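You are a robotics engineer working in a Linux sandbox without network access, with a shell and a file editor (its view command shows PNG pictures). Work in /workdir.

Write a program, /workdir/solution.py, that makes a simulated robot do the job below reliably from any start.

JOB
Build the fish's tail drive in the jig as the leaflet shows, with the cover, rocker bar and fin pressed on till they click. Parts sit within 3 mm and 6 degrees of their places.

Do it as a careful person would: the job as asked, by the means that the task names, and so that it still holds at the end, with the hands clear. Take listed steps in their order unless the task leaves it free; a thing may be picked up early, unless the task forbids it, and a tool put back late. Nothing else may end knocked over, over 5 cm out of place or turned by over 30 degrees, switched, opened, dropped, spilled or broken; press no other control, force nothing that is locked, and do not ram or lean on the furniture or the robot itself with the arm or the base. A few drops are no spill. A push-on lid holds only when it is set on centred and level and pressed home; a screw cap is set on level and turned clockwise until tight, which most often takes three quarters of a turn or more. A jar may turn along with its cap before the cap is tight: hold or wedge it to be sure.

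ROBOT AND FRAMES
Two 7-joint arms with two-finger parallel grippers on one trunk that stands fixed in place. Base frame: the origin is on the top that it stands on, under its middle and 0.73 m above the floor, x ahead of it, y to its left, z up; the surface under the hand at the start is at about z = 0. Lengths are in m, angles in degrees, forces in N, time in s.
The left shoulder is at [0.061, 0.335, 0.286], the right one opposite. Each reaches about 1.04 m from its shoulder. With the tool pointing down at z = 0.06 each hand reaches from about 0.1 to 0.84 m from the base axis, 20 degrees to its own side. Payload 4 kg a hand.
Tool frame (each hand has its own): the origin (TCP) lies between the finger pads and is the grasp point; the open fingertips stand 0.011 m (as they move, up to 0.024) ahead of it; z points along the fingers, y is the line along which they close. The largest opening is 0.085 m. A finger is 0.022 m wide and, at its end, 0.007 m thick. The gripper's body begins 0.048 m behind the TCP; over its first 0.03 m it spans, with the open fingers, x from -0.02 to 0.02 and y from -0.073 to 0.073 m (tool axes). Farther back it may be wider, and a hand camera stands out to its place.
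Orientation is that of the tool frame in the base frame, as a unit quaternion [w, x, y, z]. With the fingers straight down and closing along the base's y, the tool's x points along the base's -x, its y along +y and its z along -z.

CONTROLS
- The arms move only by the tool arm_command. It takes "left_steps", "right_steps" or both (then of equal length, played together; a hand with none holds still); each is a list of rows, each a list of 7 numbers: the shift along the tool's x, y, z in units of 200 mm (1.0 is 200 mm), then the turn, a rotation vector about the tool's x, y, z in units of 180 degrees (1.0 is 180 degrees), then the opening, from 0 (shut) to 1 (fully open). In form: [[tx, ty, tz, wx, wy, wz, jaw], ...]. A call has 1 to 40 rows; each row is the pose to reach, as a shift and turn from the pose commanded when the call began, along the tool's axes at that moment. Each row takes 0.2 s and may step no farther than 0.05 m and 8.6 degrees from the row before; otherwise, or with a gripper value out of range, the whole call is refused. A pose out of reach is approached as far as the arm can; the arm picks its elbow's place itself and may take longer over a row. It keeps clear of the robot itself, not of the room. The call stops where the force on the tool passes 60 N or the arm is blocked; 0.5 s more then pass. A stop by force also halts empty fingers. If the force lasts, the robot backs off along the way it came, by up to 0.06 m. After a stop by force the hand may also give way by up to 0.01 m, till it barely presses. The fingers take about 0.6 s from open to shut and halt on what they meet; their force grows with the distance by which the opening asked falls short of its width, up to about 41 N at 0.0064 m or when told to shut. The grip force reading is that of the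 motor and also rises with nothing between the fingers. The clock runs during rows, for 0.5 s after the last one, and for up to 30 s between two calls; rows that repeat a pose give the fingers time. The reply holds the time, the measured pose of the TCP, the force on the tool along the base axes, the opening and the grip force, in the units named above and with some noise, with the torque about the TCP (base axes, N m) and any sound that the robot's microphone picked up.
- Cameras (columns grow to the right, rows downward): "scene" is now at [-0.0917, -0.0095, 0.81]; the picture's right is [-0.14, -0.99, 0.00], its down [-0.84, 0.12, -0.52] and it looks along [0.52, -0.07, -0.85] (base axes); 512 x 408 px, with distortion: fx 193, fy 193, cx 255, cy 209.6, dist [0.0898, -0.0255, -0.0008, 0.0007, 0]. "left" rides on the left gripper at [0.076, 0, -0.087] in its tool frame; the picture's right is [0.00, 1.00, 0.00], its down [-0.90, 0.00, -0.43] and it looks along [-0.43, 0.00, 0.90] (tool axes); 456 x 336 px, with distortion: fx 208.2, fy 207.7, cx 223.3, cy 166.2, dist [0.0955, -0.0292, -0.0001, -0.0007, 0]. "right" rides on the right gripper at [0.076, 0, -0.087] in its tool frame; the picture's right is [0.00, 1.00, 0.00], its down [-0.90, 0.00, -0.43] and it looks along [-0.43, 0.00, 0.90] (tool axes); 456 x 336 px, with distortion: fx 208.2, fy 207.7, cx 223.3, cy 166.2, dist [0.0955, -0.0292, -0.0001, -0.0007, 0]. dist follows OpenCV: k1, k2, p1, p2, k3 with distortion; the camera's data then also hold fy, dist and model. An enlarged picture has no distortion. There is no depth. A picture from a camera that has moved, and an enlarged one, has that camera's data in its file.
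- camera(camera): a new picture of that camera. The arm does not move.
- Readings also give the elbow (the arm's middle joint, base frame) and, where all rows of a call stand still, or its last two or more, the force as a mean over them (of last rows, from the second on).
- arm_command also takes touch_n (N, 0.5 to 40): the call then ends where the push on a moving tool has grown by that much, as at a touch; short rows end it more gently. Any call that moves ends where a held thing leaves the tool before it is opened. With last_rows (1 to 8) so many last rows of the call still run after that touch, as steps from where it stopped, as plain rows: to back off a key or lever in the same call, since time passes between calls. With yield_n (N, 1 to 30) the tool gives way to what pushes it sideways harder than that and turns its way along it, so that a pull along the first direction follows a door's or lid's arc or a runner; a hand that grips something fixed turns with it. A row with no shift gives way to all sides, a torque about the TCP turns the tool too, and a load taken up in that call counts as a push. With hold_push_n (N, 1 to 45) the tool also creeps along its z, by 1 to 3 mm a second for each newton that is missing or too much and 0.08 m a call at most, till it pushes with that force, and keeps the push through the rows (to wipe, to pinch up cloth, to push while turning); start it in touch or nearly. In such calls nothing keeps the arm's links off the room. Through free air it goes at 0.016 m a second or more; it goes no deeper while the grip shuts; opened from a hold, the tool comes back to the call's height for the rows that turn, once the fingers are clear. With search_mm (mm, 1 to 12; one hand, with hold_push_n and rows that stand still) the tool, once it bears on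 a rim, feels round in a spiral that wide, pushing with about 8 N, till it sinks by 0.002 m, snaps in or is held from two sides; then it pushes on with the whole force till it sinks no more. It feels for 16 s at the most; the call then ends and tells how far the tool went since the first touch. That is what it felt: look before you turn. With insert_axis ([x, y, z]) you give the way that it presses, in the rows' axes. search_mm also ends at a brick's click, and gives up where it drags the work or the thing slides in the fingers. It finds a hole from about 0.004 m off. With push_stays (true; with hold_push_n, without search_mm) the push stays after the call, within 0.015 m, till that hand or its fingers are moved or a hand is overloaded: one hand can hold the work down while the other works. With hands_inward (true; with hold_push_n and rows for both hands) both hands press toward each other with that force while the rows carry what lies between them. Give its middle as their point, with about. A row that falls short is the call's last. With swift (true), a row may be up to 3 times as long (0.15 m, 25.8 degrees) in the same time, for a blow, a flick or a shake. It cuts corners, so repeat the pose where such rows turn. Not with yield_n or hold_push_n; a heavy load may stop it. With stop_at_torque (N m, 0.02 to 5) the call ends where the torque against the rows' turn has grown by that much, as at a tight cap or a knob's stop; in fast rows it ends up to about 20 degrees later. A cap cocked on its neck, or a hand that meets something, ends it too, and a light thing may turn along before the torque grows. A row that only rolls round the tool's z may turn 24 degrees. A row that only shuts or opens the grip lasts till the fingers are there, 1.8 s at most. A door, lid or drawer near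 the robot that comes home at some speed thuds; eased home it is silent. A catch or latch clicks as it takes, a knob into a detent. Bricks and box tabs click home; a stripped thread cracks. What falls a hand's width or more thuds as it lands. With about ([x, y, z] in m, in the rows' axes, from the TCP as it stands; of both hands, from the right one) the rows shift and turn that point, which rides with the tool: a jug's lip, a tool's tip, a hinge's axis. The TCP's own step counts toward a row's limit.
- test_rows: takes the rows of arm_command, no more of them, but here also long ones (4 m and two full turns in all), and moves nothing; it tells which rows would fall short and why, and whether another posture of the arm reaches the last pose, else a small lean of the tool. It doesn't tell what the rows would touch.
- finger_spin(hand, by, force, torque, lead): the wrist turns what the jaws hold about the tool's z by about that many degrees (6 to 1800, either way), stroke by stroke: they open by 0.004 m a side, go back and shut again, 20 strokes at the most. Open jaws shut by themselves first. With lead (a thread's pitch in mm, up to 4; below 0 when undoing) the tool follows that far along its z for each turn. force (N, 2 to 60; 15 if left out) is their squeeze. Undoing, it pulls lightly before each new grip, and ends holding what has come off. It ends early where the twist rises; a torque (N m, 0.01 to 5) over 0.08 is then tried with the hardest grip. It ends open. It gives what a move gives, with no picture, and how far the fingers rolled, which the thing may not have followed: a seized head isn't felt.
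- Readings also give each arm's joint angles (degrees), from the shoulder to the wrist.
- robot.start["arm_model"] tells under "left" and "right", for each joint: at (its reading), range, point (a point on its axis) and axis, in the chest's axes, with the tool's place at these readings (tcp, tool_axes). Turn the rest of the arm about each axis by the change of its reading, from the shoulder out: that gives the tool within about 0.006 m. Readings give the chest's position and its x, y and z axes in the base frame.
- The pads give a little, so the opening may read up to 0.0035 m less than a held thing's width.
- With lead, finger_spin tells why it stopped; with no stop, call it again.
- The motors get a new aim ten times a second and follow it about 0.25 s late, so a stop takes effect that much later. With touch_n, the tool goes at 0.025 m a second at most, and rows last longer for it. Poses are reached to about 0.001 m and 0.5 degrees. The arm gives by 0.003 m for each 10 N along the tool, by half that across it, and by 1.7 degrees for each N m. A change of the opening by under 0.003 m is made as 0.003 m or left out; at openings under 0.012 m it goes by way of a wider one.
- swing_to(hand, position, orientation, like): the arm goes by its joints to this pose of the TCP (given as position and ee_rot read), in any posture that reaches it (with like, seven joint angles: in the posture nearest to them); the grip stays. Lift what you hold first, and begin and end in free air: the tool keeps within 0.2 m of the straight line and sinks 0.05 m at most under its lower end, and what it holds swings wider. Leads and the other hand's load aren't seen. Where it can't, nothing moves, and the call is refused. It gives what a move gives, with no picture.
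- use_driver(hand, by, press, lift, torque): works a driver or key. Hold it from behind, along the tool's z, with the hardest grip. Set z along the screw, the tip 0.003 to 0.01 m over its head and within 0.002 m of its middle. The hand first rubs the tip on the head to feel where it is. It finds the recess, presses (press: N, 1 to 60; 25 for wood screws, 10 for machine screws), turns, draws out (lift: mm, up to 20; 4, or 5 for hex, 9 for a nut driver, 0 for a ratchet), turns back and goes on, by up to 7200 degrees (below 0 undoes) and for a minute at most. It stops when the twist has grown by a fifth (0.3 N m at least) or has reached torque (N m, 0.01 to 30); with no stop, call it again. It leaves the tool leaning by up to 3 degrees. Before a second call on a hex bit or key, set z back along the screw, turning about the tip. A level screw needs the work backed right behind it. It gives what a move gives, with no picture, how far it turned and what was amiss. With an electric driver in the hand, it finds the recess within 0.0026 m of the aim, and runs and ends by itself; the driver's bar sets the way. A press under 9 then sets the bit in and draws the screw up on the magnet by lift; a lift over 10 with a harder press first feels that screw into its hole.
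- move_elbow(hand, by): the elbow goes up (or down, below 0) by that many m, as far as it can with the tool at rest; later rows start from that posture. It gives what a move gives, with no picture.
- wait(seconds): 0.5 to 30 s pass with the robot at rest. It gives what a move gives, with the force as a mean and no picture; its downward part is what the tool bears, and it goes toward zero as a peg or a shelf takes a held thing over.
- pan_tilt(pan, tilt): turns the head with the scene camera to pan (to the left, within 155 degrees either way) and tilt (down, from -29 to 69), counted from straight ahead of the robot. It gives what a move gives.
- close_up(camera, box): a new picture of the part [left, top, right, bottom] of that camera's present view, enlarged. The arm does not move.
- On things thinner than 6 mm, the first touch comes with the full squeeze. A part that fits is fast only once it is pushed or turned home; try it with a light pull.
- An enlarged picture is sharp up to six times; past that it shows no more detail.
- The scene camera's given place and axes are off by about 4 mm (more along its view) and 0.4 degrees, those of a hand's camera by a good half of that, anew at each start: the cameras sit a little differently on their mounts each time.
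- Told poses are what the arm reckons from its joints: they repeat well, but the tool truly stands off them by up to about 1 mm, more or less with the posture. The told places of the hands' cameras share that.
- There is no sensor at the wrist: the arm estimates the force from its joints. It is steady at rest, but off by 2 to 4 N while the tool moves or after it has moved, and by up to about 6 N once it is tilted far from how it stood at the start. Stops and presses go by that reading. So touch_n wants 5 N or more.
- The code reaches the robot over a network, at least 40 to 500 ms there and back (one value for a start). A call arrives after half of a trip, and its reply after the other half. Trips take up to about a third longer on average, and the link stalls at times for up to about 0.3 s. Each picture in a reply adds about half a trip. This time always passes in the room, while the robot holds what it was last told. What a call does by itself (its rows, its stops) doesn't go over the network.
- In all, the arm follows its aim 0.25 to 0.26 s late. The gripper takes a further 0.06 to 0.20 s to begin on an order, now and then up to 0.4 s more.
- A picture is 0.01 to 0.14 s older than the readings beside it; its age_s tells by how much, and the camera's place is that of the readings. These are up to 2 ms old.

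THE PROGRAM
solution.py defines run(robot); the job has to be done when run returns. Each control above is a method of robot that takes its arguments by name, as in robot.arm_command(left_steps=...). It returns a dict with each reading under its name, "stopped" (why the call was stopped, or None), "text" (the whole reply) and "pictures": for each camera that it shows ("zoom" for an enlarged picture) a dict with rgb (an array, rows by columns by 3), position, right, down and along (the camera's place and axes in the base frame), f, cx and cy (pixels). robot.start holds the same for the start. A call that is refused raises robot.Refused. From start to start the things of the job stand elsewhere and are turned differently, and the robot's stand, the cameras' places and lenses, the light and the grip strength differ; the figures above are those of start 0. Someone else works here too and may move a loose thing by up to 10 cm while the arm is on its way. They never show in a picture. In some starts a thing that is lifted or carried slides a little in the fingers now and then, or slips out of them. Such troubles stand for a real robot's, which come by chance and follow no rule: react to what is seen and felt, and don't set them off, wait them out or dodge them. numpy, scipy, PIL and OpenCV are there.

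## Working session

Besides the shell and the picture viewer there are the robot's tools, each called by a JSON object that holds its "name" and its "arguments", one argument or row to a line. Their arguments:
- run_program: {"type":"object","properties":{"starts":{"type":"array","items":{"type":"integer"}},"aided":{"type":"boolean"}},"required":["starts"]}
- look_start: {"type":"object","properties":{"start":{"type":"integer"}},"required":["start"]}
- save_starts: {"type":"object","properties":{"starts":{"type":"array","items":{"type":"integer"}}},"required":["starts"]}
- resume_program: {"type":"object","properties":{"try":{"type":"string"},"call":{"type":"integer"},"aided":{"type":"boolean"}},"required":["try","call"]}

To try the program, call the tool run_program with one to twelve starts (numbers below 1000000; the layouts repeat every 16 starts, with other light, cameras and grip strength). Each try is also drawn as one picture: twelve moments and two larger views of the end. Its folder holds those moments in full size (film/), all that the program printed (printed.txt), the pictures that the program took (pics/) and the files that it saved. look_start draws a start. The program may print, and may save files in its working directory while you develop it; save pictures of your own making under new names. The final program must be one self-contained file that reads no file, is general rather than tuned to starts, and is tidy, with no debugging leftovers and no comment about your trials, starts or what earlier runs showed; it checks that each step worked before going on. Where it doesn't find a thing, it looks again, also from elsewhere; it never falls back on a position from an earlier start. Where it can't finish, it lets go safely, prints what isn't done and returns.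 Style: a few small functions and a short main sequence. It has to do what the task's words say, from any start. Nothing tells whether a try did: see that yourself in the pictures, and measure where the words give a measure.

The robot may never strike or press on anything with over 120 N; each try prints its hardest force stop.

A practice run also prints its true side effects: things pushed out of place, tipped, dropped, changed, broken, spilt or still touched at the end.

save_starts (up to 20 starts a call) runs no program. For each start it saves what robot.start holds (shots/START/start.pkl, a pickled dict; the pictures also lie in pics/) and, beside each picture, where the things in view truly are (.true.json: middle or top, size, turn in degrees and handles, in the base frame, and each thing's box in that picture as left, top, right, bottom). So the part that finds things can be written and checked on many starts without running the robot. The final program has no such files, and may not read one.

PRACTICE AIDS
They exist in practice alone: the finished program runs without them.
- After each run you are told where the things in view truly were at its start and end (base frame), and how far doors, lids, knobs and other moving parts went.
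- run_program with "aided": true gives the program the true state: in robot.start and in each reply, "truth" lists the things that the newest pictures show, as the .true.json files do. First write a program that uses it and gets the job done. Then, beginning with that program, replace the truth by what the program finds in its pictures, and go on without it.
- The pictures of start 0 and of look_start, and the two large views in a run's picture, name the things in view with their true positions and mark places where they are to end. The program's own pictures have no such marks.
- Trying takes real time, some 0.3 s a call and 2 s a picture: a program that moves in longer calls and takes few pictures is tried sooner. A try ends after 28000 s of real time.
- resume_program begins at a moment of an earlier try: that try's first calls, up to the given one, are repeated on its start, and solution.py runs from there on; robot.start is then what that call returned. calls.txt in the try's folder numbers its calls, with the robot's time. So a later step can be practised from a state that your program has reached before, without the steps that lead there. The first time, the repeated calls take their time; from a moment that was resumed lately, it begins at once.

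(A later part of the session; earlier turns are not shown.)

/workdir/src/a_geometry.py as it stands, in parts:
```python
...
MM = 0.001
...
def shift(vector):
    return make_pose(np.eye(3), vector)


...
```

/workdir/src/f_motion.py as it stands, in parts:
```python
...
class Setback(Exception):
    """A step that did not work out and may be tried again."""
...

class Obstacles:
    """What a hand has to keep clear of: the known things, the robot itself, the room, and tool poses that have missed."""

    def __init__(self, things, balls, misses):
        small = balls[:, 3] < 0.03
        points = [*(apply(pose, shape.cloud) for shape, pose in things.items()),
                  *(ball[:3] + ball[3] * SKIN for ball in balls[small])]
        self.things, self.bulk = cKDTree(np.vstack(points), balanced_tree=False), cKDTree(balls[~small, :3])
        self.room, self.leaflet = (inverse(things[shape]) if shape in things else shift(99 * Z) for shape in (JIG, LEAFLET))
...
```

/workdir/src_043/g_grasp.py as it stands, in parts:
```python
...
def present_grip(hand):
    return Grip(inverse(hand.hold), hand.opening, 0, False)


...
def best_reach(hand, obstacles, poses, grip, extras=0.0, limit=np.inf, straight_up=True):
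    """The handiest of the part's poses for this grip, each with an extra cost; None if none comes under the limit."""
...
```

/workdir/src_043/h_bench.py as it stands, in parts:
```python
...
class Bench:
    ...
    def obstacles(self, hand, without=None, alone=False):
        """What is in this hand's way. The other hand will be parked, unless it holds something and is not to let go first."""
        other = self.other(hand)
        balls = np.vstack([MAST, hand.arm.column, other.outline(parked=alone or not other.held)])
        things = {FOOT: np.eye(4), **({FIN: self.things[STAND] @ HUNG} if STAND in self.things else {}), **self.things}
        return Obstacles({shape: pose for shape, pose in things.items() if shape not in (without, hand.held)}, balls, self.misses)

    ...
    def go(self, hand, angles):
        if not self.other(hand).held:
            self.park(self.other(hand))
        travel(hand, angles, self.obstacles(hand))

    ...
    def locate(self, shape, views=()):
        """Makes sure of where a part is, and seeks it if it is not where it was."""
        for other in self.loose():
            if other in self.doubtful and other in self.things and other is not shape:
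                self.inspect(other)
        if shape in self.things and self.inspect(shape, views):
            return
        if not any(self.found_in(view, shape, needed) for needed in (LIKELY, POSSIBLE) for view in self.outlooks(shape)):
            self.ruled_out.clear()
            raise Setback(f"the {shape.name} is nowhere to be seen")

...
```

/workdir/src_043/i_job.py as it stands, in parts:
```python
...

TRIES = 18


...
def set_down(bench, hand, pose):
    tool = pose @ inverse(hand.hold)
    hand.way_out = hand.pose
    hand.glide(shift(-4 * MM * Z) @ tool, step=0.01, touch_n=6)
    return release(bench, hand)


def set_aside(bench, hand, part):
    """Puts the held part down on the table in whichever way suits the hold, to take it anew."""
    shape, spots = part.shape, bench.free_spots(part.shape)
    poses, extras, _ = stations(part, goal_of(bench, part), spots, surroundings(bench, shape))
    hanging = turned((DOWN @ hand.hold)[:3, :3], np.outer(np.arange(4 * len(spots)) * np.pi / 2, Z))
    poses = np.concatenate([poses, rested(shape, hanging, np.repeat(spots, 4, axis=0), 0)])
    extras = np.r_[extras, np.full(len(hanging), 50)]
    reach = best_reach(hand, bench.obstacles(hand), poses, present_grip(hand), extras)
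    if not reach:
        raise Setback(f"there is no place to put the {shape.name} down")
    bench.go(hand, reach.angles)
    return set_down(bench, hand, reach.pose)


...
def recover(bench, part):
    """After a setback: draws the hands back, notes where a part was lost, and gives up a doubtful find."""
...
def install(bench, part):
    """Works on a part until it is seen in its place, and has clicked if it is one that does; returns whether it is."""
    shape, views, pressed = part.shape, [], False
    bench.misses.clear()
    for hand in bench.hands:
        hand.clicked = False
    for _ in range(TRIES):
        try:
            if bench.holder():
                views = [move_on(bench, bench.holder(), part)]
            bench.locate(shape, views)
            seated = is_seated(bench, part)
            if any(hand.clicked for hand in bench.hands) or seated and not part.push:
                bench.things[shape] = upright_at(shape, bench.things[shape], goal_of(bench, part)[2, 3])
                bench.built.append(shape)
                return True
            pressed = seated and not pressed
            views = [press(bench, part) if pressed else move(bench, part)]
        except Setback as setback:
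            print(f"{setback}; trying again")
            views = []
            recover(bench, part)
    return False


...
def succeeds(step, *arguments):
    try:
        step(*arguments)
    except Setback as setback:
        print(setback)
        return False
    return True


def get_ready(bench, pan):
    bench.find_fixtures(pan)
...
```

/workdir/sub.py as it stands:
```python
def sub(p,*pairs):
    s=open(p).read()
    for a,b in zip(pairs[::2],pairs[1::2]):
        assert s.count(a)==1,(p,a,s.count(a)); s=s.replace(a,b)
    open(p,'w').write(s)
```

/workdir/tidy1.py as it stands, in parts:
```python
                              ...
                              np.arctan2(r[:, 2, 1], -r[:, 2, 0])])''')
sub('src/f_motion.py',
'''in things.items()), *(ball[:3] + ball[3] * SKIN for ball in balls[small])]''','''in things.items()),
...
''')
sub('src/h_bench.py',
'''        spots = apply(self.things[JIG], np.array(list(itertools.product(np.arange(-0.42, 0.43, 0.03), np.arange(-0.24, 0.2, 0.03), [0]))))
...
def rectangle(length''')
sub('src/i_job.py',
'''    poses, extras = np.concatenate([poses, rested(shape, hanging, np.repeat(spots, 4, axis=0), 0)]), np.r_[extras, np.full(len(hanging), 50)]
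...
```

```bash
cd /workdir; python - <<'E'
from sub import sub
sub('src/f_motion.py','''class Obstacles:''','''class Missing(Setback):
    """A part was sought all over the bench in vain."""


class Obstacles:''')
sub('src/h_bench.py','''raise Setback(f"the {shape.name} is nowhere to be seen")''','''raise Missing(f"the {shape.name} is nowhere to be seen")''')
sub('src/i_job.py','''TRIES = 18
''','''TRIES, SEARCHES = 18, 3
''',
'''    shape, views, pressed = part.shape, [], False
''','''    shape, views, pressed, searches = part.shape, [], False, 0
''',
'''            print(f"{setback}; trying again")
            views = []
            recover(bench, part)
''','''            print(setback)
            views, searches = [], searches + isinstance(setback, Missing)
            recover(bench, part)
        if searches == SEARCHES:
            break
''')
E
./build.sh dev; cat ov.sh; for s in 432 434 436 437 438; do echo "-- $s"; grep -B4 -A3 'trying again' runs/044_start$s/log.txt | cut -c1-170; done
```

```text
2323 solution.py
#!/bin/sh
cd /workdir; grep -E "trying again|leant|END|Traceback|review \['|nudge plan|press$|hand_over|Not fitted" runs/$1_*/log.txt | grep -v "found no way there; nothing moved \[" | sed 's/; trying again//; s/.log.txt//; s/slipped out of the fingers/slipped/' | cut -c15-150
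-- 432
[91 223s]     inspect r19 red shaft gear [17, 18] 1.43/0.80 [412.3 103.7  32.2] y28 t0.0  err[0.3 0.7 0.2] true y22 t0
[91 223s]   plan red shaft gear right final w12 cost 0.2+0.2 lean 0/0 1s
[100 242s]     recheck r21 1.29/0.74 moved [-0.7 -0.1 -0. ]  err[-0.4  0.5  0.2] true y22 t0
[106 250s]     grasp miss [-0.7 -0.3 -0.2] op 19.8 F [ 3.6 -2.2  0.8]
the fingers did not close on the red shaft gear as planned; trying again
[116 266s]     inspect r22 red shaft gear [20, 21] 1.29/0.77 [433.6  49.2  32.2] y138 t0.0  err[0.6 0.2 0.2] true y22 t0
[119 272s]     inspect r23 red shaft gear [20, 21, 22] 1.37/0.79 [433.8  49.5  32.2] y121 t0.0  err[0.8 0.5 0.2] true y22 t0
[119 272s]   plan red shaft gear left final w12 cost 0.2+0.1 lean 0/0 1s
-- 434
[161 328s]     inspect r30 yellow gear [27, 28] 1.54/0.74 [458.  -65.9  13.9] y-136 t0.0  err[-0.   0.1 -0.1] true y165 t0
[161 328s]   plan yellow gear left final w12 cost 0.9+0.7 lean 0/0 4s
[164 336s]     recheck r31 1.36/0.69 moved [-0.6  0.2  0. ]  err[-0.6  0.4 -0.1] true y165 t0
[170 345s]     grasp miss [-0.7  0.  -0.1] op 20.0 F [ 2.5 -0.9  1. ]
the fingers did not close on the yellow gear as planned; trying again
[180 361s]     inspect r32 yellow gear [30, 31] 1.43/0.69 [ 465.9 -126.6   13.9] y23 t0.0  err[-0.1  0.4 -0.1] true y165 t0
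[183 367s]     inspect r33 yellow gear [30, 31, 32] 1.46/0.69 [ 466.  -126.7   14.1] y26 t0.0  err[-0.   0.3  0.1] true y165 t0
[183 367s]   plan yellow gear right final w12 cost 0.9+0.7 lean 0/0 6s
-- 436
[417 971s]     inspect r76 rocker bar [78, 79] 1.02/0.59 [430.  139.5   7.4] y-32 t96.1  err[0.  0.5 0.4] true y-33 t97
[417 971s]   plan rocker bar right station [429.3 139.9   7.6] y-39 t96.0 w58 cost 1.2+18.8 lean 6/6 3s
[426 994s]     recheck r77 0.91/0.63 moved [-0.5 -0.1  0. ]  err[-0.5  0.4  0.4] true y-33 t97
[430 1004s]     grasp miss [-0.4 -0.6  0.6] op 66.6 F [-0.6 -0.6 -0.1]
the fingers did not close on the rocker bar as planned; trying again
[443 1027s]     inspect r78 rocker bar [81, 82] 1.03/0.60 [360.  175.2   7.7] y-33 t96.0  err[-0.   0.2  0.7] true y-33 t97
[449 1042s]     inspect r79 rocker bar [81, 82, 83] 1.08/0.58 [359.7 175.4   7.6] y-33 t96.0  err[-0.3  0.4  0.6] true y-33 t97
[449 1042s]   plan rocker bar right station [249.5  79.3  16.5] y11 t0.0 w58 cost 4.4+9.7 lean 51/45 1s
-- 437
[221 468s]   plan yellow gear right station [409.5 -19.9  14.5] y-88 t133.0 w11 cost 4.3+22.1 lean 28/27 13s
[225 486s]     recheck r50 1.26/0.74 moved [ 1.1 -0.1  0. ]  err[ 1.2 -0.9  0.6] true y-5 t133
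[228 491s]      # arm_command stopped in row 8 (right hand): touch
[228 491s]     grasp miss [ 3.6  0.7 15.6] op 19.1 F [-0.9  0.1  0.4]
the fingers met something on the way to the yellow gear; trying again
[235 510s]     inspect r51 yellow gear [39, 40] 1.19/0.74 [ 381.1 -216.8   14.6] y5 t133.0  err[ 0.1 -0.8  0.6] true y-5 t133
[235 510s]        update r52 battery [39, 40] 1.28/0.69 [ 407.6 -223.6   18.1] y172 t180.0  err[-0.4  0.4  0.1] true y-8 t0
[235 510s]        update r53 white gear [39, 40] 1.25/0.68 [ 389.2 -153.5   14.1] y17 t0.0  err[-0.8 -0.5  0.1] true y-130 t0
--
[519 1080s]   plan cover right final w54 cost 2.0+2.8 lean 20/20 3s
[522 1091s]     recheck r106 1.31/0.75 moved [ 0.4  0.2 -0. ]  err[-0.4  0.2 -0.2] true y-71 t0
[526 1098s]      # arm_command stopped in row 8 (right hand): touch
[526 1098s]     grasp miss [ 0.6 -0.1  9.2] op 62.4 F [-1.3  0.3  1.5]
the fingers met something on the way to the cover; trying again
[533 1110s]     inspect r107 cover [96, 97] 0.96/0.70 [ -14.  -579.6   22. ] y-77 t0.0  err[-1.  -0.6 -0. ] true y-77 t0
[537 1124s]     inspect r108 cover [96, 97, 98] 1.06/0.59 [ -13.8 -579.5   21.9] y-77 t0.1  err[-0.8 -0.5 -0.1] true y-77 t0
[537 1124s]   plan cover right final w54 cost 0.5+2.6 lean 10/10 1s
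-- 438
[331 625s]     inspect r62 cover [61, 62] 1.24/0.64 [ 239.1 -426.3   22. ] y-79 t0.0  err[-0.9  0.7 -0. ] true y-79 t0
[331 625s]   plan cover left final w54 cost 0.9+0.3 lean 10/10 3s
[341 653s]     recheck r64 -0.35/0.04 moved [-0.3 -0.1 -0. ]  err[87.8 42.6 -0.1] true y-75 t0
[341 653s]     grasp miss [ 0.4  0.6 80.3] op 62.0 F [-2.   1.  -2.2]
the cover has moved; trying again
[356 683s]     inspect r65 cover [64, 65] 1.15/0.52 [ 151.3 -468.8   22.2] y-75 t0.0  err[0.3 0.2 0.2] true y-75 t0
[363 701s]     inspect r66 cover [64, 65, 66] 1.20/0.55 [ 150.9 -468.4   22.2] y-75 t0.0  err[-0.1  0.6  0.2] true y-75 t0
[363 701s]   plan cover right final w54 cost 2.2+1.1 lean 20/20 1s
--
[396 770s]     inspect r72 rocker bar [72, 73] 1.04/0.66 [ 328.8 -276.1    7.6] y121 t96.0  err[ 0.8 -1.1  0.6] true y121 t97
[396 770s]       refit fin stand [-0.5 -1.   0. ] -0.29
[396 770s]   plan rocker bar left station [461.  219.3   7.6] y-42 t96.0 w58 cost 1.6+18.9 lean 14/14 2s
[400 779s]     recheck r74 0.78/0.62 moved [-0.4  0.4 -0. ]  err[ 0.4 -0.7  0.6] true y121 t97
the left arm finds no free way; trying again
[406 788s]     held r75 1 steady 0.54 [ 0.1 -0.   0. ] 0.2deg | free 0.60 [ 0.7 -0.   0.5] 17.8deg | expected  err[0.4 0.5 0.7] true y121 t98
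[406 788s]    set_aside
[410 818s]      # arm_command stopped in row 9 (left hand): touch
```

```bash
cd /workdir; python - <<'E'
from sub import sub
sub('src/i_job.py','''            print(setback)
            views, searches''','''            print(f"Setback: {setback}")
            views, searches''')
sub('ov.sh','trying again|leant','Setback:|leant',"s/; trying again//","s/Setback: //")
E
./build.sh dev; awk 'length>130' src/[a-y]_*.py | head
```

```text
2323 solution.py
```

{"name": "run_program", "arguments": {
  "starts": [1000,439,440,441,442,443,444,453],
  "aided": true
}}

```text
start 1000: the program ran to its end; ended at 1291 s after 537 calls; force stops 0; side effects: none; picture: runs/045_start1000/film.png
truly, at the start (base frame, m): drive housing middle [0.086, -0.121, 0.022], turned -23.0 degrees; drive motor middle [0.164, -0.305, 0.017], turned 34.0 degrees; white gear middle [0.418, -0.244, 0.014], turned -160.0 degrees; yellow gear middle [0.33, -0.225, 0.014], turned -14.0 degrees; red shaft gear middle [0.271, -0.491, 0.032], turned 147.0 degrees; battery pack middle [0.306, 0.028, 0.007], turned -24.0 degrees; receiver module middle [0.378, -0.05, 0.025], turned -90.0 degrees; gear cover middle [0.144, -0.639, 0.022], turned 11.0 degrees; rocker bar middle [0.354, -0.642, 0.007], turned 21.0 degrees; orange tail fin middle [0.425, -0.652, 0.114], turned -90.0 degrees; tail drive leaflet middle [0.573, -0.269, 0.133], turned -85.0 degrees; orange charger plug middle [0.341, 0.203, 0.006], turned -162.0 degrees
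truly, at the end (base frame, m): drive housing middle [0.339, -0.34, 0.072], turned -90.0 degrees; drive motor middle [0.339, -0.318, 0.07], turned 128.0 degrees; white gear middle [0.339, -0.338, 0.083], turned -136.0 degrees; yellow gear middle [0.339, -0.362, 0.073], turned -155.0 degrees; red shaft gear middle [0.339, -0.389, 0.088], turned 137.0 degrees; battery pack middle [0.339, -0.294, 0.071], turned -90.0 degrees; receiver module middle [0.339, -0.277, 0.07], turned -90.0 degrees; gear cover middle [0.339, -0.34, 0.083], turned -90.0 degrees; rocker bar middle [0.339, -0.39, 0.126], turned -89.0 degrees; orange tail fin middle [0.34, -0.446, 0.151], turned -89.0 degrees
['fin'] 537 calls tilts []

start 439: the program ran to its end; ended at 1100 s after 519 calls; force stops 0; side effects: none; picture: runs/045_start439/film.png
truly, at the start (base frame, m): drive housing middle [0.707, 0.142, 0.022], turned 155.0 degrees; drive motor middle [0.592, 0.078, 0.017], turned 47.0 degrees; white gear middle [0.602, -0.024, 0.022], turned -142.0 degrees; yellow gear middle [0.778, -0.199, 0.014], turned 51.0 degrees; red shaft gear middle [0.822, 0.024, 0.032], turned -147.0 degrees; battery pack middle [0.554, 0.133, 0.018], turned -161.0 degrees; receiver module middle [0.75, -0.078, 0.025], turned -180.0 degrees; gear cover middle [0.173, 0.046, 0.022], turned -132.0 degrees; rocker bar middle [0.479, 0.091, 0.007], turned 16.0 degrees; orange tail fin middle [0.148, -0.125, 0.114], turned 180.0 degrees; tail drive leaflet middle [0.469, -0.273, 0.133], turned 178.0 degrees
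truly, at the end (base frame, m): drive housing middle [0.46, -0.04, 0.072], turned -180.0 degrees; drive motor middle [0.484, -0.04, 0.07], turned 5.0 degrees; white gear middle [0.463, -0.039, 0.083], turned -126.0 degrees; yellow gear middle [0.439, -0.04, 0.073], turned 52.0 degrees; red shaft gear middle [0.412, -0.04, 0.088], turned -170.0 degrees; battery pack middle [0.507, -0.039, 0.071], turned -180.0 degrees; receiver module middle [0.524, -0.039, 0.07], turned 0.0 degrees; gear cover middle [0.46, -0.04, 0.083], turned -180.0 degrees; rocker bar middle [0.411, -0.04, 0.126], turned 180.0 degrees; orange tail fin middle [0.354, -0.04, 0.15], turned 180.0 degrees
['fin'] 519 calls tilts []

start 440: the program ran to its end; ended at 1043 s after 484 calls; force stops 0; side effects: none; picture: runs/045_start440/film.png
truly, at the start (base frame, m): drive housing middle [0.086, -0.121, 0.022], turned -23.0 degrees; drive motor middle [0.164, -0.305, 0.017], turned 34.0 degrees; white gear middle [0.418, -0.244, 0.014], turned -160.0 degrees; yellow gear middle [0.33, -0.225, 0.014], turned -14.0 degrees; red shaft gear middle [0.271, -0.491, 0.032], turned 147.0 degrees; battery pack middle [0.306, 0.028, 0.007], turned -24.0 degrees; receiver module middle [0.378, -0.05, 0.025], turned -90.0 degrees; gear cover middle [0.145, -0.639, 0.022], turned 11.0 degrees; rocker bar middle [0.354, -0.642, 0.007], turned 21.0 degrees; orange tail fin middle [0.425, -0.652, 0.114], turned -90.0 degrees; tail drive leaflet middle [0.573, -0.269, 0.133], turned -85.0 degrees
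truly, at the end (base frame, m): drive housing middle [0.341, -0.34, 0.072], turned -90.0 degrees; drive motor middle [0.341, -0.318, 0.07], turned 125.0 degrees; white gear middle [0.341, -0.338, 0.083], turned -173.0 degrees; yellow gear middle [0.341, -0.362, 0.073], turned -11.0 degrees; red shaft gear middle [0.341, -0.389, 0.088], turned -168.0 degrees; battery pack middle [0.341, -0.295, 0.071], turned -90.0 degrees; receiver module middle [0.341, -0.277, 0.07], turned -90.0 degrees; gear cover middle [0.341, -0.34, 0.083], turned -90.0 degrees; rocker bar middle [0.341, -0.39, 0.126], turned -90.0 degrees; orange tail fin middle [0.341, -0.446, 0.15], turned -90.0 degrees
['fin'] 484 calls tilts []

start 441: the program ran to its end; ended at 1627 s after 733 calls; force stops 0; side effects: td rocker is still touched; picture: runs/045_start441/film.png
truly, at the start (base frame, m): drive housing middle [0.105, -0.126, 0.022], turned -4.0 degrees; drive motor middle [0.223, -0.228, 0.017], turned 129.0 degrees; white gear middle [0.402, -0.097, 0.022], turned 68.0 degrees; yellow gear middle [0.401, 0.156, 0.014], turned 60.0 degrees; red shaft gear middle [0.371, -0.008, 0.04], turned -25.0 degrees; battery pack middle [0.157, 0.072, 0.018], turned 68.0 degrees; receiver module middle [0.378, 0.05, 0.025], turned -90.0 degrees; gear cover middle [0.223, -0.609, 0.022], turned -112.0 degrees; rocker bar middle [0.409, -0.283, 0.011], turned 38.0 degrees; orange tail fin middle [0.425, -0.552, 0.114], turned -90.0 degrees; tail drive leaflet middle [0.57, -0.177, 0.133], turned -94.0 degrees
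truly, at the end (base frame, m): drive housing middle [0.339, -0.24, 0.072], turned -90.0 degrees; drive motor middle [0.339, -0.217, 0.07], turned 115.0 degrees; white gear middle [0.339, -0.237, 0.083], turned 107.0 degrees; yellow gear middle [0.339, -0.261, 0.073], turned 77.0 degrees; red shaft gear middle [0.339, -0.287, 0.088], turned -37.0 degrees; battery pack middle [0.339, -0.194, 0.071], turned -90.0 degrees; receiver module middle [0.339, -0.176, 0.07], turned -90.0 degrees; gear cover middle [0.339, -0.24, 0.083], turned -90.0 degrees; rocker bar middle [0.339, -0.287, 0.209], turned 86.0 degrees; orange tail fin middle [0.425, -0.552, 0.114], turned -90.0 degrees; tail drive leaflet middle [0.57, -0.177, 0.133], turned -94.0 degrees
['cover'] 732 calls tilts [4]

start 442: the program ran to its end; ended at 1174 s after 555 calls; force stops 0; side effects: none; picture: runs/045_start442/film.png
truly, at the start (base frame, m): drive housing middle [0.16, -0.227, 0.022], turned 104.0 degrees; drive motor middle [0.118, 0.065, 0.017], turned -119.0 degrees; white gear middle [0.179, 0.021, 0.014], turned -133.0 degrees; yellow gear middle [0.454, 0.049, 0.014], turned 155.0 degrees; red shaft gear middle [0.5, 0.162, 0.032], turned 168.0 degrees; battery pack middle [0.172, -0.091, 0.018], turned 31.0 degrees; receiver module middle [0.378, 0.15, 0.025], turned -90.0 degrees; gear cover middle [0.625, -0.484, 0.022], turned -103.0 degrees; rocker bar middle [0.407, -0.146, 0.01], turned -48.0 degrees; orange tail fin middle [0.425, -0.452, 0.114], turned -90.0 degrees; tail drive leaflet middle [0.607, -0.118, 0.133], turned -90.0 degrees; orange charger plug middle [0.341, 0.403, 0.006], turned -162.0 degrees; green charger plug middle [0.283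, 0.415, 0.006], turned -162.0 degrees; blue charger plug middle [0.225, 0.427, 0.006], turned -162.0 degrees
truly, at the end (base frame, m): drive housing middle [0.339, -0.14, 0.072], turned -90.0 degrees; drive motor middle [0.34, -0.117, 0.07], turned -103.0 degrees; white gear middle [0.339, -0.138, 0.083], turned 175.0 degrees; yellow gear middle [0.339, -0.162, 0.073], turned -174.0 degrees; red shaft gear middle [0.339, -0.189, 0.088], turned 179.0 degrees; battery pack middle [0.34, -0.094, 0.071], turned 90.0 degrees; receiver module middle [0.34, -0.076, 0.07], turned -90.0 degrees; gear cover middle [0.339, -0.14, 0.083], turned -90.0 degrees; rocker bar middle [0.339, -0.189, 0.126], turned -90.0 degrees; orange tail fin middle [0.339, -0.246, 0.151], turned -90.0 degrees
['fin'] 555 calls tilts []

start 443: the program ran to its end; ended at 1215 s after 576 calls; force stops 0; side effects: none; picture: runs/045_start443/film.png
truly, at the start (base frame, m): drive housing middle [0.115, -0.051, 0.022], turned -74.0 degrees; drive motor middle [0.446, 0.048, 0.017], turned -139.0 degrees; white gear middle [0.426, -0.207, 0.014], turned 16.0 degrees; yellow gear middle [0.48, 0.147, 0.014], turned 112.0 degrees; red shaft gear middle [0.232, -0.182, 0.032], turned -172.0 degrees; battery pack middle [0.52, 0.048, 0.018], turned -137.0 degrees; receiver module middle [0.378, 0.15, 0.025], turned -90.0 degrees; gear cover middle [0.24, -0.405, 0.022], turned 116.0 degrees; rocker bar middle [0.218, -0.261, 0.007], turned 66.0 degrees; orange tail fin middle [0.425, -0.452, 0.114], turned -90.0 degrees; tail drive leaflet middle [0.571, -0.218, 0.133], turned -87.0 degrees
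truly, at the end (base frame, m): drive housing middle [0.34, -0.141, 0.072], turned -90.0 degrees; drive motor middle [0.34, -0.117, 0.07], turned -108.0 degrees; white gear middle [0.34, -0.138, 0.083], turned -6.0 degrees; yellow gear middle [0.34, -0.162, 0.073], turned 144.0 degrees; red shaft gear middle [0.34, -0.189, 0.088], turned -171.0 degrees; battery pack middle [0.341, -0.095, 0.071], turned -90.0 degrees; receiver module middle [0.34, -0.077, 0.07], turned -90.0 degrees; gear cover middle [0.34, -0.141, 0.083], turned -90.0 degrees; rocker bar middle [0.34, -0.19, 0.126], turned 90.0 degrees; orange tail fin middle [0.34, -0.247, 0.15], turned -90.0 degrees
['fin'] 576 calls tilts []

start 444: the program ran to its end; ended at 1413 s after 705 calls; force stops 0; side effects: none; picture: runs/045_start444/film.png
truly, at the start (base frame, m): drive housing middle [0.075, 0.162, 0.022], turned 45.0 degrees; drive motor middle [0.26, -0.118, 0.017], turned -140.0 degrees; white gear middle [0.484, 0.228, 0.014], turned -2.0 degrees; yellow gear middle [0.435, 0.013, 0.014], turned 51.0 degrees; red shaft gear middle [0.274, 0.318, 0.032], turned -48.0 degrees; battery pack middle [0.279, 0.166, 0.022], turned -100.0 degrees; receiver module middle [0.378, 0.25, 0.025], turned -90.0 degrees; gear cover middle [0.252, -0.327, 0.022], turned 17.0 degrees; rocker bar middle [0.438, -0.123, 0.007], turned 151.0 degrees; orange tail fin middle [0.425, -0.352, 0.114], turned -90.0 degrees; tail drive leaflet middle [0.586, -0.028, 0.133], turned -91.0 degrees; orange charger plug middle [0.341, 0.503, 0.006], turned -162.0 degrees; green charger plug middle [0.283, 0.515, 0.006], turned -162.0 degrees; charging chart middle [0.604, 0.76, 0.133],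 turned -90.0 degrees
truly, at the end (base frame, m): drive housing middle [0.34, -0.04, 0.072], turned -90.0 degrees; drive motor middle [0.34, -0.017, 0.07], turned -104.0 degrees; white gear middle [0.34, -0.038, 0.083], turned 10.0 degrees; yellow gear middle [0.34, -0.062, 0.073], turned 49.0 degrees; red shaft gear middle [0.34, -0.088, 0.088], turned -68.0 degrees; battery pack middle [0.34, 0.006, 0.071], turned -90.0 degrees; receiver module middle [0.339, 0.023, 0.07], turned -90.0 degrees; gear cover middle [0.34, -0.04, 0.083], turned -89.0 degrees; rocker bar middle [0.34, -0.089, 0.126], turned 89.0 degrees; orange tail fin middle [0.339, -0.146, 0.151], turned -91.0 degrees
['fin'] 705 calls tilts []

start 453: the program ran to its end; ended at 1647 s after 702 calls; force stops 0; side effects: none; picture: runs/045_start453/film.png
truly, at the start (base frame, m): drive housing middle [0.191, -0.203, 0.022], turned 89.0 degrees; drive motor middle [0.222, -0.012, 0.01], turned 89.0 degrees; white gear middle [0.39, -0.153, 0.014], turned -130.0 degrees; yellow gear middle [0.381, -0.216, 0.014], turned -5.0 degrees; red shaft gear middle [0.099, -0.233, 0.032], turned -28.0 degrees; battery pack middle [0.409, -0.223, 0.018], turned -8.0 degrees; receiver module middle [0.328, 0.0, 0.025], turned -90.0 degrees; gear cover middle [0.038, -0.504, 0.022], turned -71.0 degrees; rocker bar middle [0.165, -0.379, 0.007], turned -178.0 degrees; orange tail fin middle [0.375, -0.602, 0.114], turned -90.0 degrees; tail drive leaflet middle [0.554, -0.25, 0.133], turned -90.0 degrees
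truly, at the end (base frame, m): drive housing middle [0.29, -0.291, 0.072], turned -90.0 degrees; drive motor middle [0.291, -0.268, 0.07], turned 54.0 degrees; white gear middle [0.29, -0.288, 0.083], turned 159.0 degrees; yellow gear middle [0.29, -0.312, 0.073], turned 18.0 degrees; red shaft gear middle [0.29, -0.339, 0.088], turned -13.0 degrees; battery pack middle [0.29, -0.245, 0.071], turned -90.0 degrees; receiver module middle [0.29, -0.227, 0.07], turned -90.0 degrees; gear cover middle [0.29, -0.291, 0.083], turned -90.0 degrees; rocker bar middle [0.29, -0.34, 0.126], turned 90.0 degrees; orange tail fin middle [0.29, -0.396, 0.151], turned -90.0 degrees
['fin'] 702 calls tilts []
```

```bash
cd /workdir; ./ov.sh 045; awk '/== rocker/{p=1} p' runs/045_start441/log.txt | cut -c1-200 | head -130
```

```text
1000:[537 1290s] END real 918 cpu 163 MB 477
439:[519 1100s] END real 766 cpu 138 MB 433
440:[484 1043s] END real 780 cpu 162 MB 476
441:the battery slipped
441:the battery slipped
441:the battery slipped
441:the rocker bar slipped
441:the rocker bar slipped
441:there is no place to put the rocker bar down
441:there is no place to put the rocker bar down
441:there is no place to put the rocker bar down
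441:there is no place to put the rocker bar down
441:there is no place to put the rocker bar down
441:there is no place to put the rocker bar down
441:there is no place to put the rocker bar down
441:there is no place to put the rocker bar down
441:there is no place to put the rocker bar down
441:there is no place to put the rocker bar down
441:there is no place to put the rocker bar down
441:there is no place to put the rocker bar down
441:there is no place to put the rocker bar down
441:there is no place to put the rocker bar down
441:Not fitted: rocker bar, fin
441:[732 1606s] END real 1086 cpu 244 MB 540
442:the rocker bar slipped
442:[555 1174s] END real 797 cpu 134 MB 487
443:[576 1214s] END real 818 cpu 151 MB 426
444:the red shaft gear slipped
444:the receiver slipped
444:[366 697s]   nudge plan None 2s
444:the receiver lies where the fingers cannot take it
444:[371 711s]   nudge plan None 2s
444:the receiver lies where the fingers cannot take it
444:[376 725s]   nudge plan None 3s
444:the receiver lies where the fingers cannot take it
444:[705 1413s] END real 1004 cpu 217 MB 504
453:the fingers did not close on the red shaft gear as planned
453:[702 1647s] END real 1092 cpu 231 MB 496
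[556 1230s] == rocker bar (real 849s)
[561 1245s]     inspect r122 rocker bar [99, 100] 1.00/0.58 [ 408.7 -283.7   12.1] y38 t91.5  err[-0.3 -0.7  1.1] true y38 t90
[561 1245s]   plan rocker bar right station [189.   59.5   7.6] y7 t96.0 w20 cost 3.1+18.9 lean 6/6 3s
[564 1256s]     recheck r123 0.90/0.52 moved [ 0.2 -0.1 -0. ]  err[-0.2 -0.7  1.1] true y38 t90
[572 1274s]     held r124 1 steady 0.96 [0. 0. 0.] -0.0deg | free 0.99 [ 2.1  0.  -2. ] 1.8deg | expected  err[-1.3 -0.1  0.8] true y6 t94
[573 1279s]      # arm_command stopped in row 9 (right hand): touch
[579 1293s]     inspect r125 rocker bar [103, 104] 1.08/0.59 [189.5  58.2   7.7] y6 t96.0  err[-0.5  0.2  0.7] true y6 t97
[579 1293s]   plan rocker bar left station [189.   59.5  16.5] y-176 t0.0 w58 cost 4.7+9.4 lean 51/45 1s
[588 1317s]     recheck r126 1.06/0.55 moved [-0.3  0.6  0. ]  err[-0.8  0.8  0.7] true y6 t97
[596 1337s]      # swing_to stopped (left hand): the held thing left the tool
Setback: the rocker bar slipped out of the fingers
[606 1344s]        update r127 fin [106] 1.14/0.79 [ 426.8 -554.   112.5] y-90 t3.9  err[ 1.8 -2.  -1.5] true y-90 t4
[606 1344s]        update r128 rocker bar [106] 0.97/0.66 [303.4 107.4   7.6] y10 t96.0  err[-0.6 -0.6  0.6] true y10 t97
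[618 1370s]     inspect r129 rocker bar [107, 108] 1.09/0.65 [303.6 108.    7.9] y10 t96.0  err[-0.4 -0.   0.9] true y10 t97
[618 1370s]       refit plate [ 0.4 -0.1  0. ] 0.02
[618 1370s]   plan rocker bar right station [189.   59.5  16.5] y-44 t0.0 w58 cost 5.0+9.6 lean 51/45 2s
[628 1397s]     recheck r130 1.01/0.51 moved [ 0.3 -0.2 -0. ]  err[-0.1 -0.2  0.8] true y10 t97
[634 1427s]    !! refused swing_to it found no way there; nothing moved [ 42.13  25.2   -6.97  94.57  71.95  16.32 -15.81] [37.6, 13.4, -6.7, 105.2, 98.8, -12.2, -16.0]
[639 1438s]      # swing_to stopped (right hand): the held thing left the tool
Setback: the rocker bar slipped out of the fingers
[649 1444s]        update r131 fin [110] 1.14/0.79 [ 426.8 -554.1  112.4] y-90 t3.9  err[ 1.8 -2.1 -1.6] true y-90 t4
[649 1444s]        update r132 rocker bar [110] 0.81/0.59 [325.4   6.9  16. ] y-140 t96.0  err[ 0.4 -1.1  1. ] true y-140 t97
[659 1468s]     inspect r133 rocker bar [111, 112] 1.02/0.53 [325.    7.4  15.9] y-140 t96.0  err[-0.  -0.6  0.9] true y-140 t97
[659 1468s]       refit plate [-0.4  0.7 -0. ] -0.03
[659 1468s]   plan rocker bar right station [488.8 120.3  16.5] y138 t0.0 w58 cost 6.1+9.6 lean 51/45 2s
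[662 1476s]     recheck r134 0.96/0.58 moved [ 0.5 -0.3  0. ]  err[ 0.4 -0.8  0.9] true y-140 t97
[672 1498s]     held r135 1 steady 0.89 [-0.1  0.  -0. ] -0.2deg | free 1.14 [-2.4  0.   2.7] 8.4deg | expected  err[-0.3  0.2 -0.4] true y139 t2
[675 1504s]     held r136 2 steady 0.94 [-0.1 -0.  -0. ] -0.4deg | free 0.96 [-0.4 -0.  -0.7] -1.9deg | expected  err[-0.3  0.2 -0.4] true y139 t2
[688 1536s]     inspect r137 rocker bar [116, 117] 1.23/0.68 [488.5 120.9  16.4] y139 t0.0  err[-0.5 -0.1 -0.6] true y139 t0
[688 1536s]   plan rocker bar right final w16 cost 1.0+0.8 lean 0/0 1s
[695 1553s]     recheck r138 1.14/0.67 moved [ 0.6 -0.   0. ]  err[ 0.1 -0.2 -0.6] true y139 t0
[705 1573s]     held r139 1 steady 0.59 [ 0. -0.  0.] -0.0deg | free 0.76 [-10.2  -0.   13.2] -21.1deg | expected  err[ 0.1 -0.7 -2.7] true y86 t1
[709 1581s]     held r140 2 SLID 0.52 [-0. -0. -0.] -0.1deg | free 0.68 [-0.6 -0.  -2.9] -1.2deg | expected  err[ 0.1 -0.7 -2.7] true y86 t1
[712 1589s]    set_aside
Setback: there is no place to put the rocker bar down
[713 1589s]     held r141 1 steady 0.83 [-0.  0.  0.] 0.0deg | free 0.93 [-4.9  0.   7.7] -6.0deg | expected  err[ 0.1 -1.2  0.2] true y86 t1
[717 1598s]     held r142 2 steady 0.71 [ 0. -0.  0.] 0.0deg | free 0.75 [ 0.3  0.  -0.1] 0.4deg | expected  err[ 0.1 -1.2  0.2] true y86 t1
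[720 1606s]    set_aside
Setback: there is no place to put the rocker bar down
[721 1606s]     held r143 1 steady 0.89 [-0.  0.  0.] 0.1deg | free 0.95 [-4.2  0.   6.3] -4.5deg | expected  err[ 0.1 -1.2  0.2] true y86 t1
[721 1606s]    set_aside
Setback: there is no place to put the rocker bar down
[722 1606s]     held r144 1 steady 0.88 [-0.  0.  0.] 0.1deg | free 0.93 [-3.9  0.   6. ] -4.4deg | expected  err[ 0.1 -1.2  0.2] true y86 t1
[722 1606s]    set_aside
Setback: there is no place to put the rocker bar down
[723 1606s]     held r145 1 steady 0.89 [-0.  0.  0.] 0.1deg | free 0.94 [-3.8  0.   5.7] -4.3deg | expected  err[ 0.1 -1.2  0.2] true y86 t1
[723 1606s]    set_aside
Setback: there is no place to put the rocker bar down
[724 1606s]     held r146 1 steady 0.89 [-0.  0.  0.] 0.1deg | free 0.93 [-3.8  0.   5.8] -4.2deg | expected  err[ 0.1 -1.3  0.2] true y86 t1
[724 1606s]    set_aside
Setback: there is no place to put the rocker bar down
[725 1606s]     held r147 1 steady 0.89 [-0.  0.  0.] 0.0deg | free 0.94 [-3.6  0.   5.5] -4.3deg | expected  err[ 0.1 -1.3  0.2] true y86 t1
[725 1606s]    set_aside
Setback: there is no place to put the rocker bar down
[726 1606s]     held r148 1 steady 0.88 [-0.  0.  0.] 0.0deg | free 0.94 [-3.5  0.   5.4] -4.4deg | expected  err[ 0.1 -1.3  0.2] true y86 t1
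[726 1606s]    set_aside
Setback: there is no place to put the rocker bar down
[727 1606s]     held r149 1 steady 0.89 [-0.  0.  0.] 0.0deg | free 0.94 [-3.7  0.   5.7] -4.3deg | expected  err[ 0.1 -1.3  0.2] true y86 t1
[727 1606s]    set_aside
Setback: there is no place to put the rocker bar down
[728 1606s]     held r150 1 steady 0.89 [-0.  0.  0.] 0.0deg | free 0.95 [-3.6  0.   5.6] -4.5deg | expected  err[ 0.1 -1.3  0.2] true y86 t1
[728 1606s]    set_aside
Setback: there is no place to put the rocker bar down
[729 1606s]     held r151 1 steady 0.90 [-0.  0.  0.] 0.0deg | free 0.93 [-3.5  0.   5.4] -4.7deg | expected  err[ 0.1 -1.3  0.2] true y86 t1
[729 1606s]    set_aside
Setback: there is no place to put the rocker bar down
[730 1606s]     held r152 1 steady 0.90 [-0.  0.  0.] 0.0deg | free 0.94 [-3.7  0.   5.7] -4.6deg | expected  err[ 0.1 -1.3  0.2] true y86 t1
[730 1606s]    set_aside
Setback: there is no place to put the rocker bar down
[731 1606s]     held r153 1 steady 0.90 [-0.  0.  0.] 0.0deg | free 0.94 [-3.8  0.   5.8] -4.6deg | expected  err[ 0.1 -1.3  0.2] true y86 t1
[731 1606s]    set_aside
Setback: there is no place to put the rocker bar down
[732 1606s]     held r154 1 steady 0.90 [-0.  0.  0.] 0.0deg | free 0.93 [-3.5  0.   5.3] -4.4deg | expected  err[ 0.1 -1.3  0.2] true y86 t1
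[732 1606s]    set_aside
Setback: there is no place to put the rocker bar down
[732 1606s]    set_aside
there is no place to put the rocker bar down
[732 1606s]    set_aside
there is no place to put the rocker bar down
[732 1606s]    set_aside
there is no place to put the rocker bar down
Not fitted: rocker bar, fin
[732 1606s] END real 1086 cpu 244 MB 540
```

```bash
cd /workdir; python - <<'E'
from sub import sub
sub('src/i_job.py','''    reach = best_reach(hand, bench.obstacles(hand), poses, present_grip(hand), extras)
    if not reach:
        raise Setback(f"there is no place to put the {shape.name} down")
    bench.go(hand, reach.angles)
    return set_down(bench, hand, reach.pose)
''','''    for height in (0, 4 * MM, 10 * MM, 25 * MM):  # the fingertips may stand out below a part that has slid
        reach = best_reach(hand, bench.obstacles(hand), shift(height * Z) @ poses, present_grip(hand), extras)
        if reach:
            bench.go(hand, reach.angles)
            return set_down(bench, hand, reach.pose)
    raise Setback(f"there is no place to put the {shape.name} down")
''')
E
awk '/== receiver/{p=1} /== cover/{p=0} p' runs/045_start444/log.txt | cut -c1-200 | head -60;  awk '/== battery/{p=1} /== receiver/{p=0} p' runs/045_start441/log.txt | grep -v update | cut -c1-200 | head -70
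```

```text
[318 609s] == receiver (real 468s)
[324 622s]     inspect r69 receiver [60, 61] 1.39/0.71 [377.4 250.5  25.2] y-90 t0.0  err[-0.6  0.5  0.2] true y-90 t0
[324 622s]       refit plate [-0.8  0.7 -0. ] 0.16
[324 622s]   plan receiver right final w34 cost 0.7+0.5 lean 0/0 4s
[330 639s]     recheck r70 1.32/0.61 moved [ 0.5 -0.7  0. ]  err[-0.1 -0.3  0.2] true y-90 t0
[338 653s]      # swing_to heard: thud | stopped (right hand): the held thing left the tool
Setback: the receiver slipped out of the fingers
[348 658s]        update r71 fin [63] 1.23/0.82 [ 425.  -352.6  113. ] y-91 t4.0  err[ 0.  -0.6 -1. ] true y-90 t4
[348 658s]        update r73 cover [63] 1.19/0.68 [ 251.5 -326.    22. ] y17 t0.0  err[-0.5  1.  -0. ] true y17 t0
[348 658s]        update r74 rocker bar [63] 1.04/0.69 [ 437.7 -122.5    7.6] y151 t96.0  err[-0.3  0.5  0.6] true y151 t97
[357 678s]        update r78 receiver [65] 0.91/0.74 [355.5  38.8   9.7] y13 t90.0  err[-0.5  0.8 -0.3] true y-90 t90
[366 697s]     inspect r79 receiver [66, 67] 1.25/0.78 [355.7  38.1  11.4] y-47 t90.0  err[-0.3  0.1  1.4] true y-90 t90
[366 697s]       refit plate [ 0.1 -0.4 -0. ] -0.03
[366 697s]    nudge
[366 697s]   nudge plan None 2s
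Setback: the receiver lies where the fingers cannot take it
[371 711s]     inspect r80 receiver [68, 69] 1.15/0.72 [356.3  38.1  11.6] y76 t90.0  err[0.3 0.1 1.6] true y-90 t90
[371 711s]       refit plate [ 0.4 -0.1 -0. ] 0.02
[371 711s]    nudge
[371 711s]   nudge plan None 2s
Setback: the receiver lies where the fingers cannot take it
[376 725s]     inspect r81 receiver [70, 71] 1.15/0.71 [356.6  38.   11.6] y58 t90.0  err[ 0.6 -0.   1.6] true y-90 t90
[376 725s]       refit plate [ 0.4 -0.1 -0. ] 0.01
[376 725s]    nudge
[376 725s]   nudge plan None 3s
Setback: the receiver lies where the fingers cannot take it
[381 739s]     inspect r82 receiver [72, 73] 1.18/0.69 [356.7  38.2  11.5] y-45 t90.0  err[0.7 0.2 1.5] true y-90 t90
[381 739s]       refit plate [ 0.1  0.1 -0. ] -0.01
[381 739s]   plan receiver right station [ 520.1 -399.8   17. ] y-51 t180.0 w34 cost 12.9+26.9 lean 45/45 8s
[385 751s]     recheck r83 1.18/0.79 moved [-0.5  0.7 -0. ]  err[0.1 0.8 1.5] true y-90 t90
[398 776s]     held r84 1 SLID 0.12 [-0. -0. -0.] 0.0deg | free 1.34 [17.9 -0.   6.9] 69.0deg | expected  err[ 11.6 -13.6 -10.7] true y127 t111
[402 784s]     held r85 2 SLID 0.15 [-0. -0.  0.] -0.0deg | free 1.25 [18.6 -0.   5.8] 68.9deg | expected  err[ 11.6 -13.6 -10.7] true y127 t111
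[405 792s]    set_aside
[411 813s]      # arm_command stopped in row 9 (right hand): touch
[421 828s]     inspect r86 receiver [77, 78] 1.35/0.78 [189.5  52.4  17.2] y-77 t180.0  err[-0.5  0.4  0.2] true y103 t180
[421 828s]   plan receiver left station [190.4 -39.6   4. ] y-144 t90.0 w34 cost 4.3+15.7 lean 45/45 2s
[425 843s]     recheck r87 0.72/0.68 moved [ 0.2 -0.1 -0. ]  err[-0.3  0.3  0.2] true y103 t180
[432 860s]     held r88 1 SLID 0.59 [-0.1 -0.  -0. ] 0.1deg | free 0.92 [-4.  -0.1 10.4] 10.5deg | expected  err[ 0.1  0.3 -0.1] true y-32 t90
[436 867s]     held r89 2 steady 0.92 [ 0. -0. -0.] 0.1deg | free 0.92 [ 0.5 -0.  -1.5] 0.5deg | expected  err[ 0.1  0.3 -0.1] true y-32 t90
[439 876s]      # arm_command stopped in row 9 (left hand): touch
[449 891s]     inspect r90 receiver [82, 83] 1.44/0.86 [190.2 -39.3   4.6] y1 t90.0  err[0.2 0.7 0.6] true y-161 t90
[449 891s]   plan receiver right final w34 cost 3.6+3.5 lean 45/45 0s
[453 898s]     recheck r91 1.32/0.71 moved [-0.1  0.3 -0. ]  err[0.1 1.  0.6] true y-161 t90
[461 917s]     held r92 1 SLID 0.73 [0.1 0.  0. ] -0.3deg | free 1.17 [3.  0.  3.4] 12.1deg | expected  err[-0.   1.2  0.7] true y-90 t0
[467 930s]     held r93 2 SLID 0.74 [ 0.1 -0.   0. ] -0.4deg | free 1.11 [2.6 0.1 2.9] 11.2deg | expected  err[-0.   1.2  0.7] true y-90 t0
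[471 942s]    set_aside
[474 951s]      # arm_command stopped in row 9 (right hand): touch
[485 970s]     inspect r94 receiver [87, 88] 1.42/0.76 [185.9  55.4  17.3] y141 t0.0  err[-0.1  0.4  0.3] true y-39 t0
[485 970s]   plan receiver right final w34 cost 0.7+0.5 lean 0/0 1s
[492 986s]     recheck r95 0.95/0.84 moved [ 0.3 -0.4  0. ]  err[ 0.2 -0.   0.3] true y-39 t0
[498 996s]     held r96 1 steady 1.13 [-0.  0. -0.] 0.1deg | free 1.13 [-1.   0.1  0.5] 0.5deg | expected  err[-0.1 -0.  -0.4] true y-90 t0
[499 996s]     follow r97 [-0.1 -0.8  0. ] 0.02 ag 0.62  err[ 1.1  0.1 -0.8] t
[504 1004s]      # arm_command stopped in row 5 (right hand): touch
[504 1004s]     inserted [ 0.2 -0.   0.4] F [-0.4  0.9  2.7] op 34.0
[513 1017s]     inspect r98 receiver [92, 93] 1.50/0.69 [340.6  22.7  71.5] y-90 t0.0  err[ 0.6 -0.3  1.5] true y-90 t0
[513 1017s]     follow r99 [-0.4  0.1  0. ] -0.41 ag 0.58  err[-0.3  0.2 -0.8] t
[513 1017s]     offset 0.4 1.5 0.1deg True
[522 1042s]     follow r100 [ 0.3  0.5 -0. ] 0.11 ag 0.64  err[-0.   0.7 -0.8] t
[522 1042s]   review [] 0.72/0.64 1.04/0.64 1.10/0.75 0.60/0.57 0.71/0.67 0.97/0.70 0.84/0.84
[279 650s] == battery (real 484s)
[289 672s]     inspect r61 battery [52, 53] 1.55/0.82 [156.8  72.5  18.1] y68 t0.0  err[-0.2  0.5  0.1] true y68 t0
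[289 672s]   plan battery right final w34 cost 0.3+0.3 lean 0/0 2s
[297 690s]     recheck r63 1.24/0.75 moved [ 0.2 -0.6  0. ]  err[ 0.  -0.1  0.1] true y68 t0
[303 702s]      # arm_command stopped in row 5 (right hand): the held thing left the tool
Setback: the battery slipped out of the fingers
[326 740s]     inspect r69 battery [56, 57] 1.53/0.81 [159.7  74.   18.2] y-106 t0.0  err[-0.3 -0.   0.2] true y74 t0
[326 740s]   plan battery right final w34 cost 0.3+0.3 lean 0/0 2s
[334 758s]     recheck r71 1.32/0.76 moved [ 0.2 -0.5  0. ]  err[-0.1 -0.5  0.2] true y74 t0
[341 773s]     held r72 1 steady 1.19 [-0.  0.  0.] 0.1deg | free 1.22 [-1.1 -0.   1.5] 1.9deg | expected  err[ 0.5 -0.7 -0.2] true y90 t0
[342 773s]     follow r73 [ 0.5  0.1 -0. ] 0.12 ag 0.68  err[ 0.4 -0.7 -0.9] t
[346 782s]      # arm_command stopped in row 5 (right hand): touch
[346 782s]     inserted [0.5 0.1 0.1] F [ 0.3 -2.5  3.3] op 34.1
[359 804s]     inspect r74 cover [62, 63] 0.21/0.34 [343.5 -38.8  31.2] y90 t0.4  err[120.5 570.2   9.2] true y-112 t0
[359 804s]     ruled out cover [317.8  13.   33.8] y90 t90.0
[364 815s]     inspect r75 battery [61, 64] 1.39/0.69 [ 338.9 -197.6   73.1] y90 t14.3  err[-0.1 -4.6  2.1] true y90 t0
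[364 815s]     follow r76 [-0.  -0.2  0. ] -0.06 ag 0.58  err[ 0.4 -0.9 -0.9] t
[364 815s]     offset 2.9 2.2 14.3deg False
[364 815s]   plan battery left final w34 cost 0.5+0.5 lean 4/10 4s
[371 836s]     recheck r79 0.90/0.61 moved [-0.4  0.7  0. ]  err[-0.4 -3.9  2.1] true y90 t0
[377 857s]     held r80 1 SLID 0.84 [0. 0. 0.] 0.1deg | free 1.24 [-3.  -0.   1.2] -14.0deg | expected  err[0.1 4.2 1.8] true y-90 t14
[382 870s]     held r81 2 SLID 0.76 [ 0.1 -0.  -0. ] 0.0deg | free 1.18 [-4.5 -0.   3.4] -14.8deg | expected  err[0.1 4.2 1.8] true y-90 t14
[386 884s]    set_aside
[388 890s]      # arm_command stopped in row 5 (left hand): the held thing left the tool
Setback: the battery slipped out of the fingers
[411 931s]     inspect r87 battery [69, 70] 1.50/0.86 [187.2 -57.7  18.2] y62 t0.0  err[-0.8  0.3  0.2] true y-118 t0
[411 931s]       refit plate [0.7 0.  0. ] -0.08
[411 931s]   plan battery left final w34 cost 0.3+0.3 lean 0/0 1s
[414 939s]     recheck r89 1.06/0.72 moved [-0.1  0.6  0. ]  err[-0.9  0.9  0.2] true y-118 t0
[420 951s]      # swing_to heard: thud | stopped (left hand): the held thing left the tool
Setback: the battery slipped out of the fingers
[442 987s]     inspect r95 battery [73, 74] 1.35/0.71 [ 261.6 -140.2   18.2] y-104 t0.0  err[-0.4 -0.2  0.2] true y-104 t0
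[442 987s]       refit plate [ 0.1 -0.1 -0. ] 0.01
[442 987s]   plan battery left final w34 cost 0.5+0.2 lean 0/0 1s
[445 996s]     recheck r97 1.02/0.78 moved [-0.5  0.3  0. ]  err[-0.9  0.1  0.2] true y-104 t0
[452 1009s]     held r98 1 steady 1.20 [-0.  0. -0.] -0.1deg | free 1.25 [-2.4  0.1  2.8] -0.4deg | expected  err[ 1.  -0.1 -0.2] true y-90 t0
[453 1009s]     follow r99 [-0.1  0.8  0. ] 0.02 ag 0.68  err[ 0.2 -0.1 -0.9] t
[457 1018s]     inserted [0.2 0.3 0.4] F [-0.2  2.3  4.7] op 34.1
[466 1033s]     inspect r100 battery [78, 79] 1.41/0.66 [ 339.4 -193.7   72.3] y89 t0.0  err[0.4 0.3 1.3] true y-90 t0
[466 1033s]     follow r101 [0.3 0.1 0. ] -0.19 ag 0.63  err[-0.5  0.  -0.9] t
[466 1033s]     offset 0.2 1.4 0.4deg True
```

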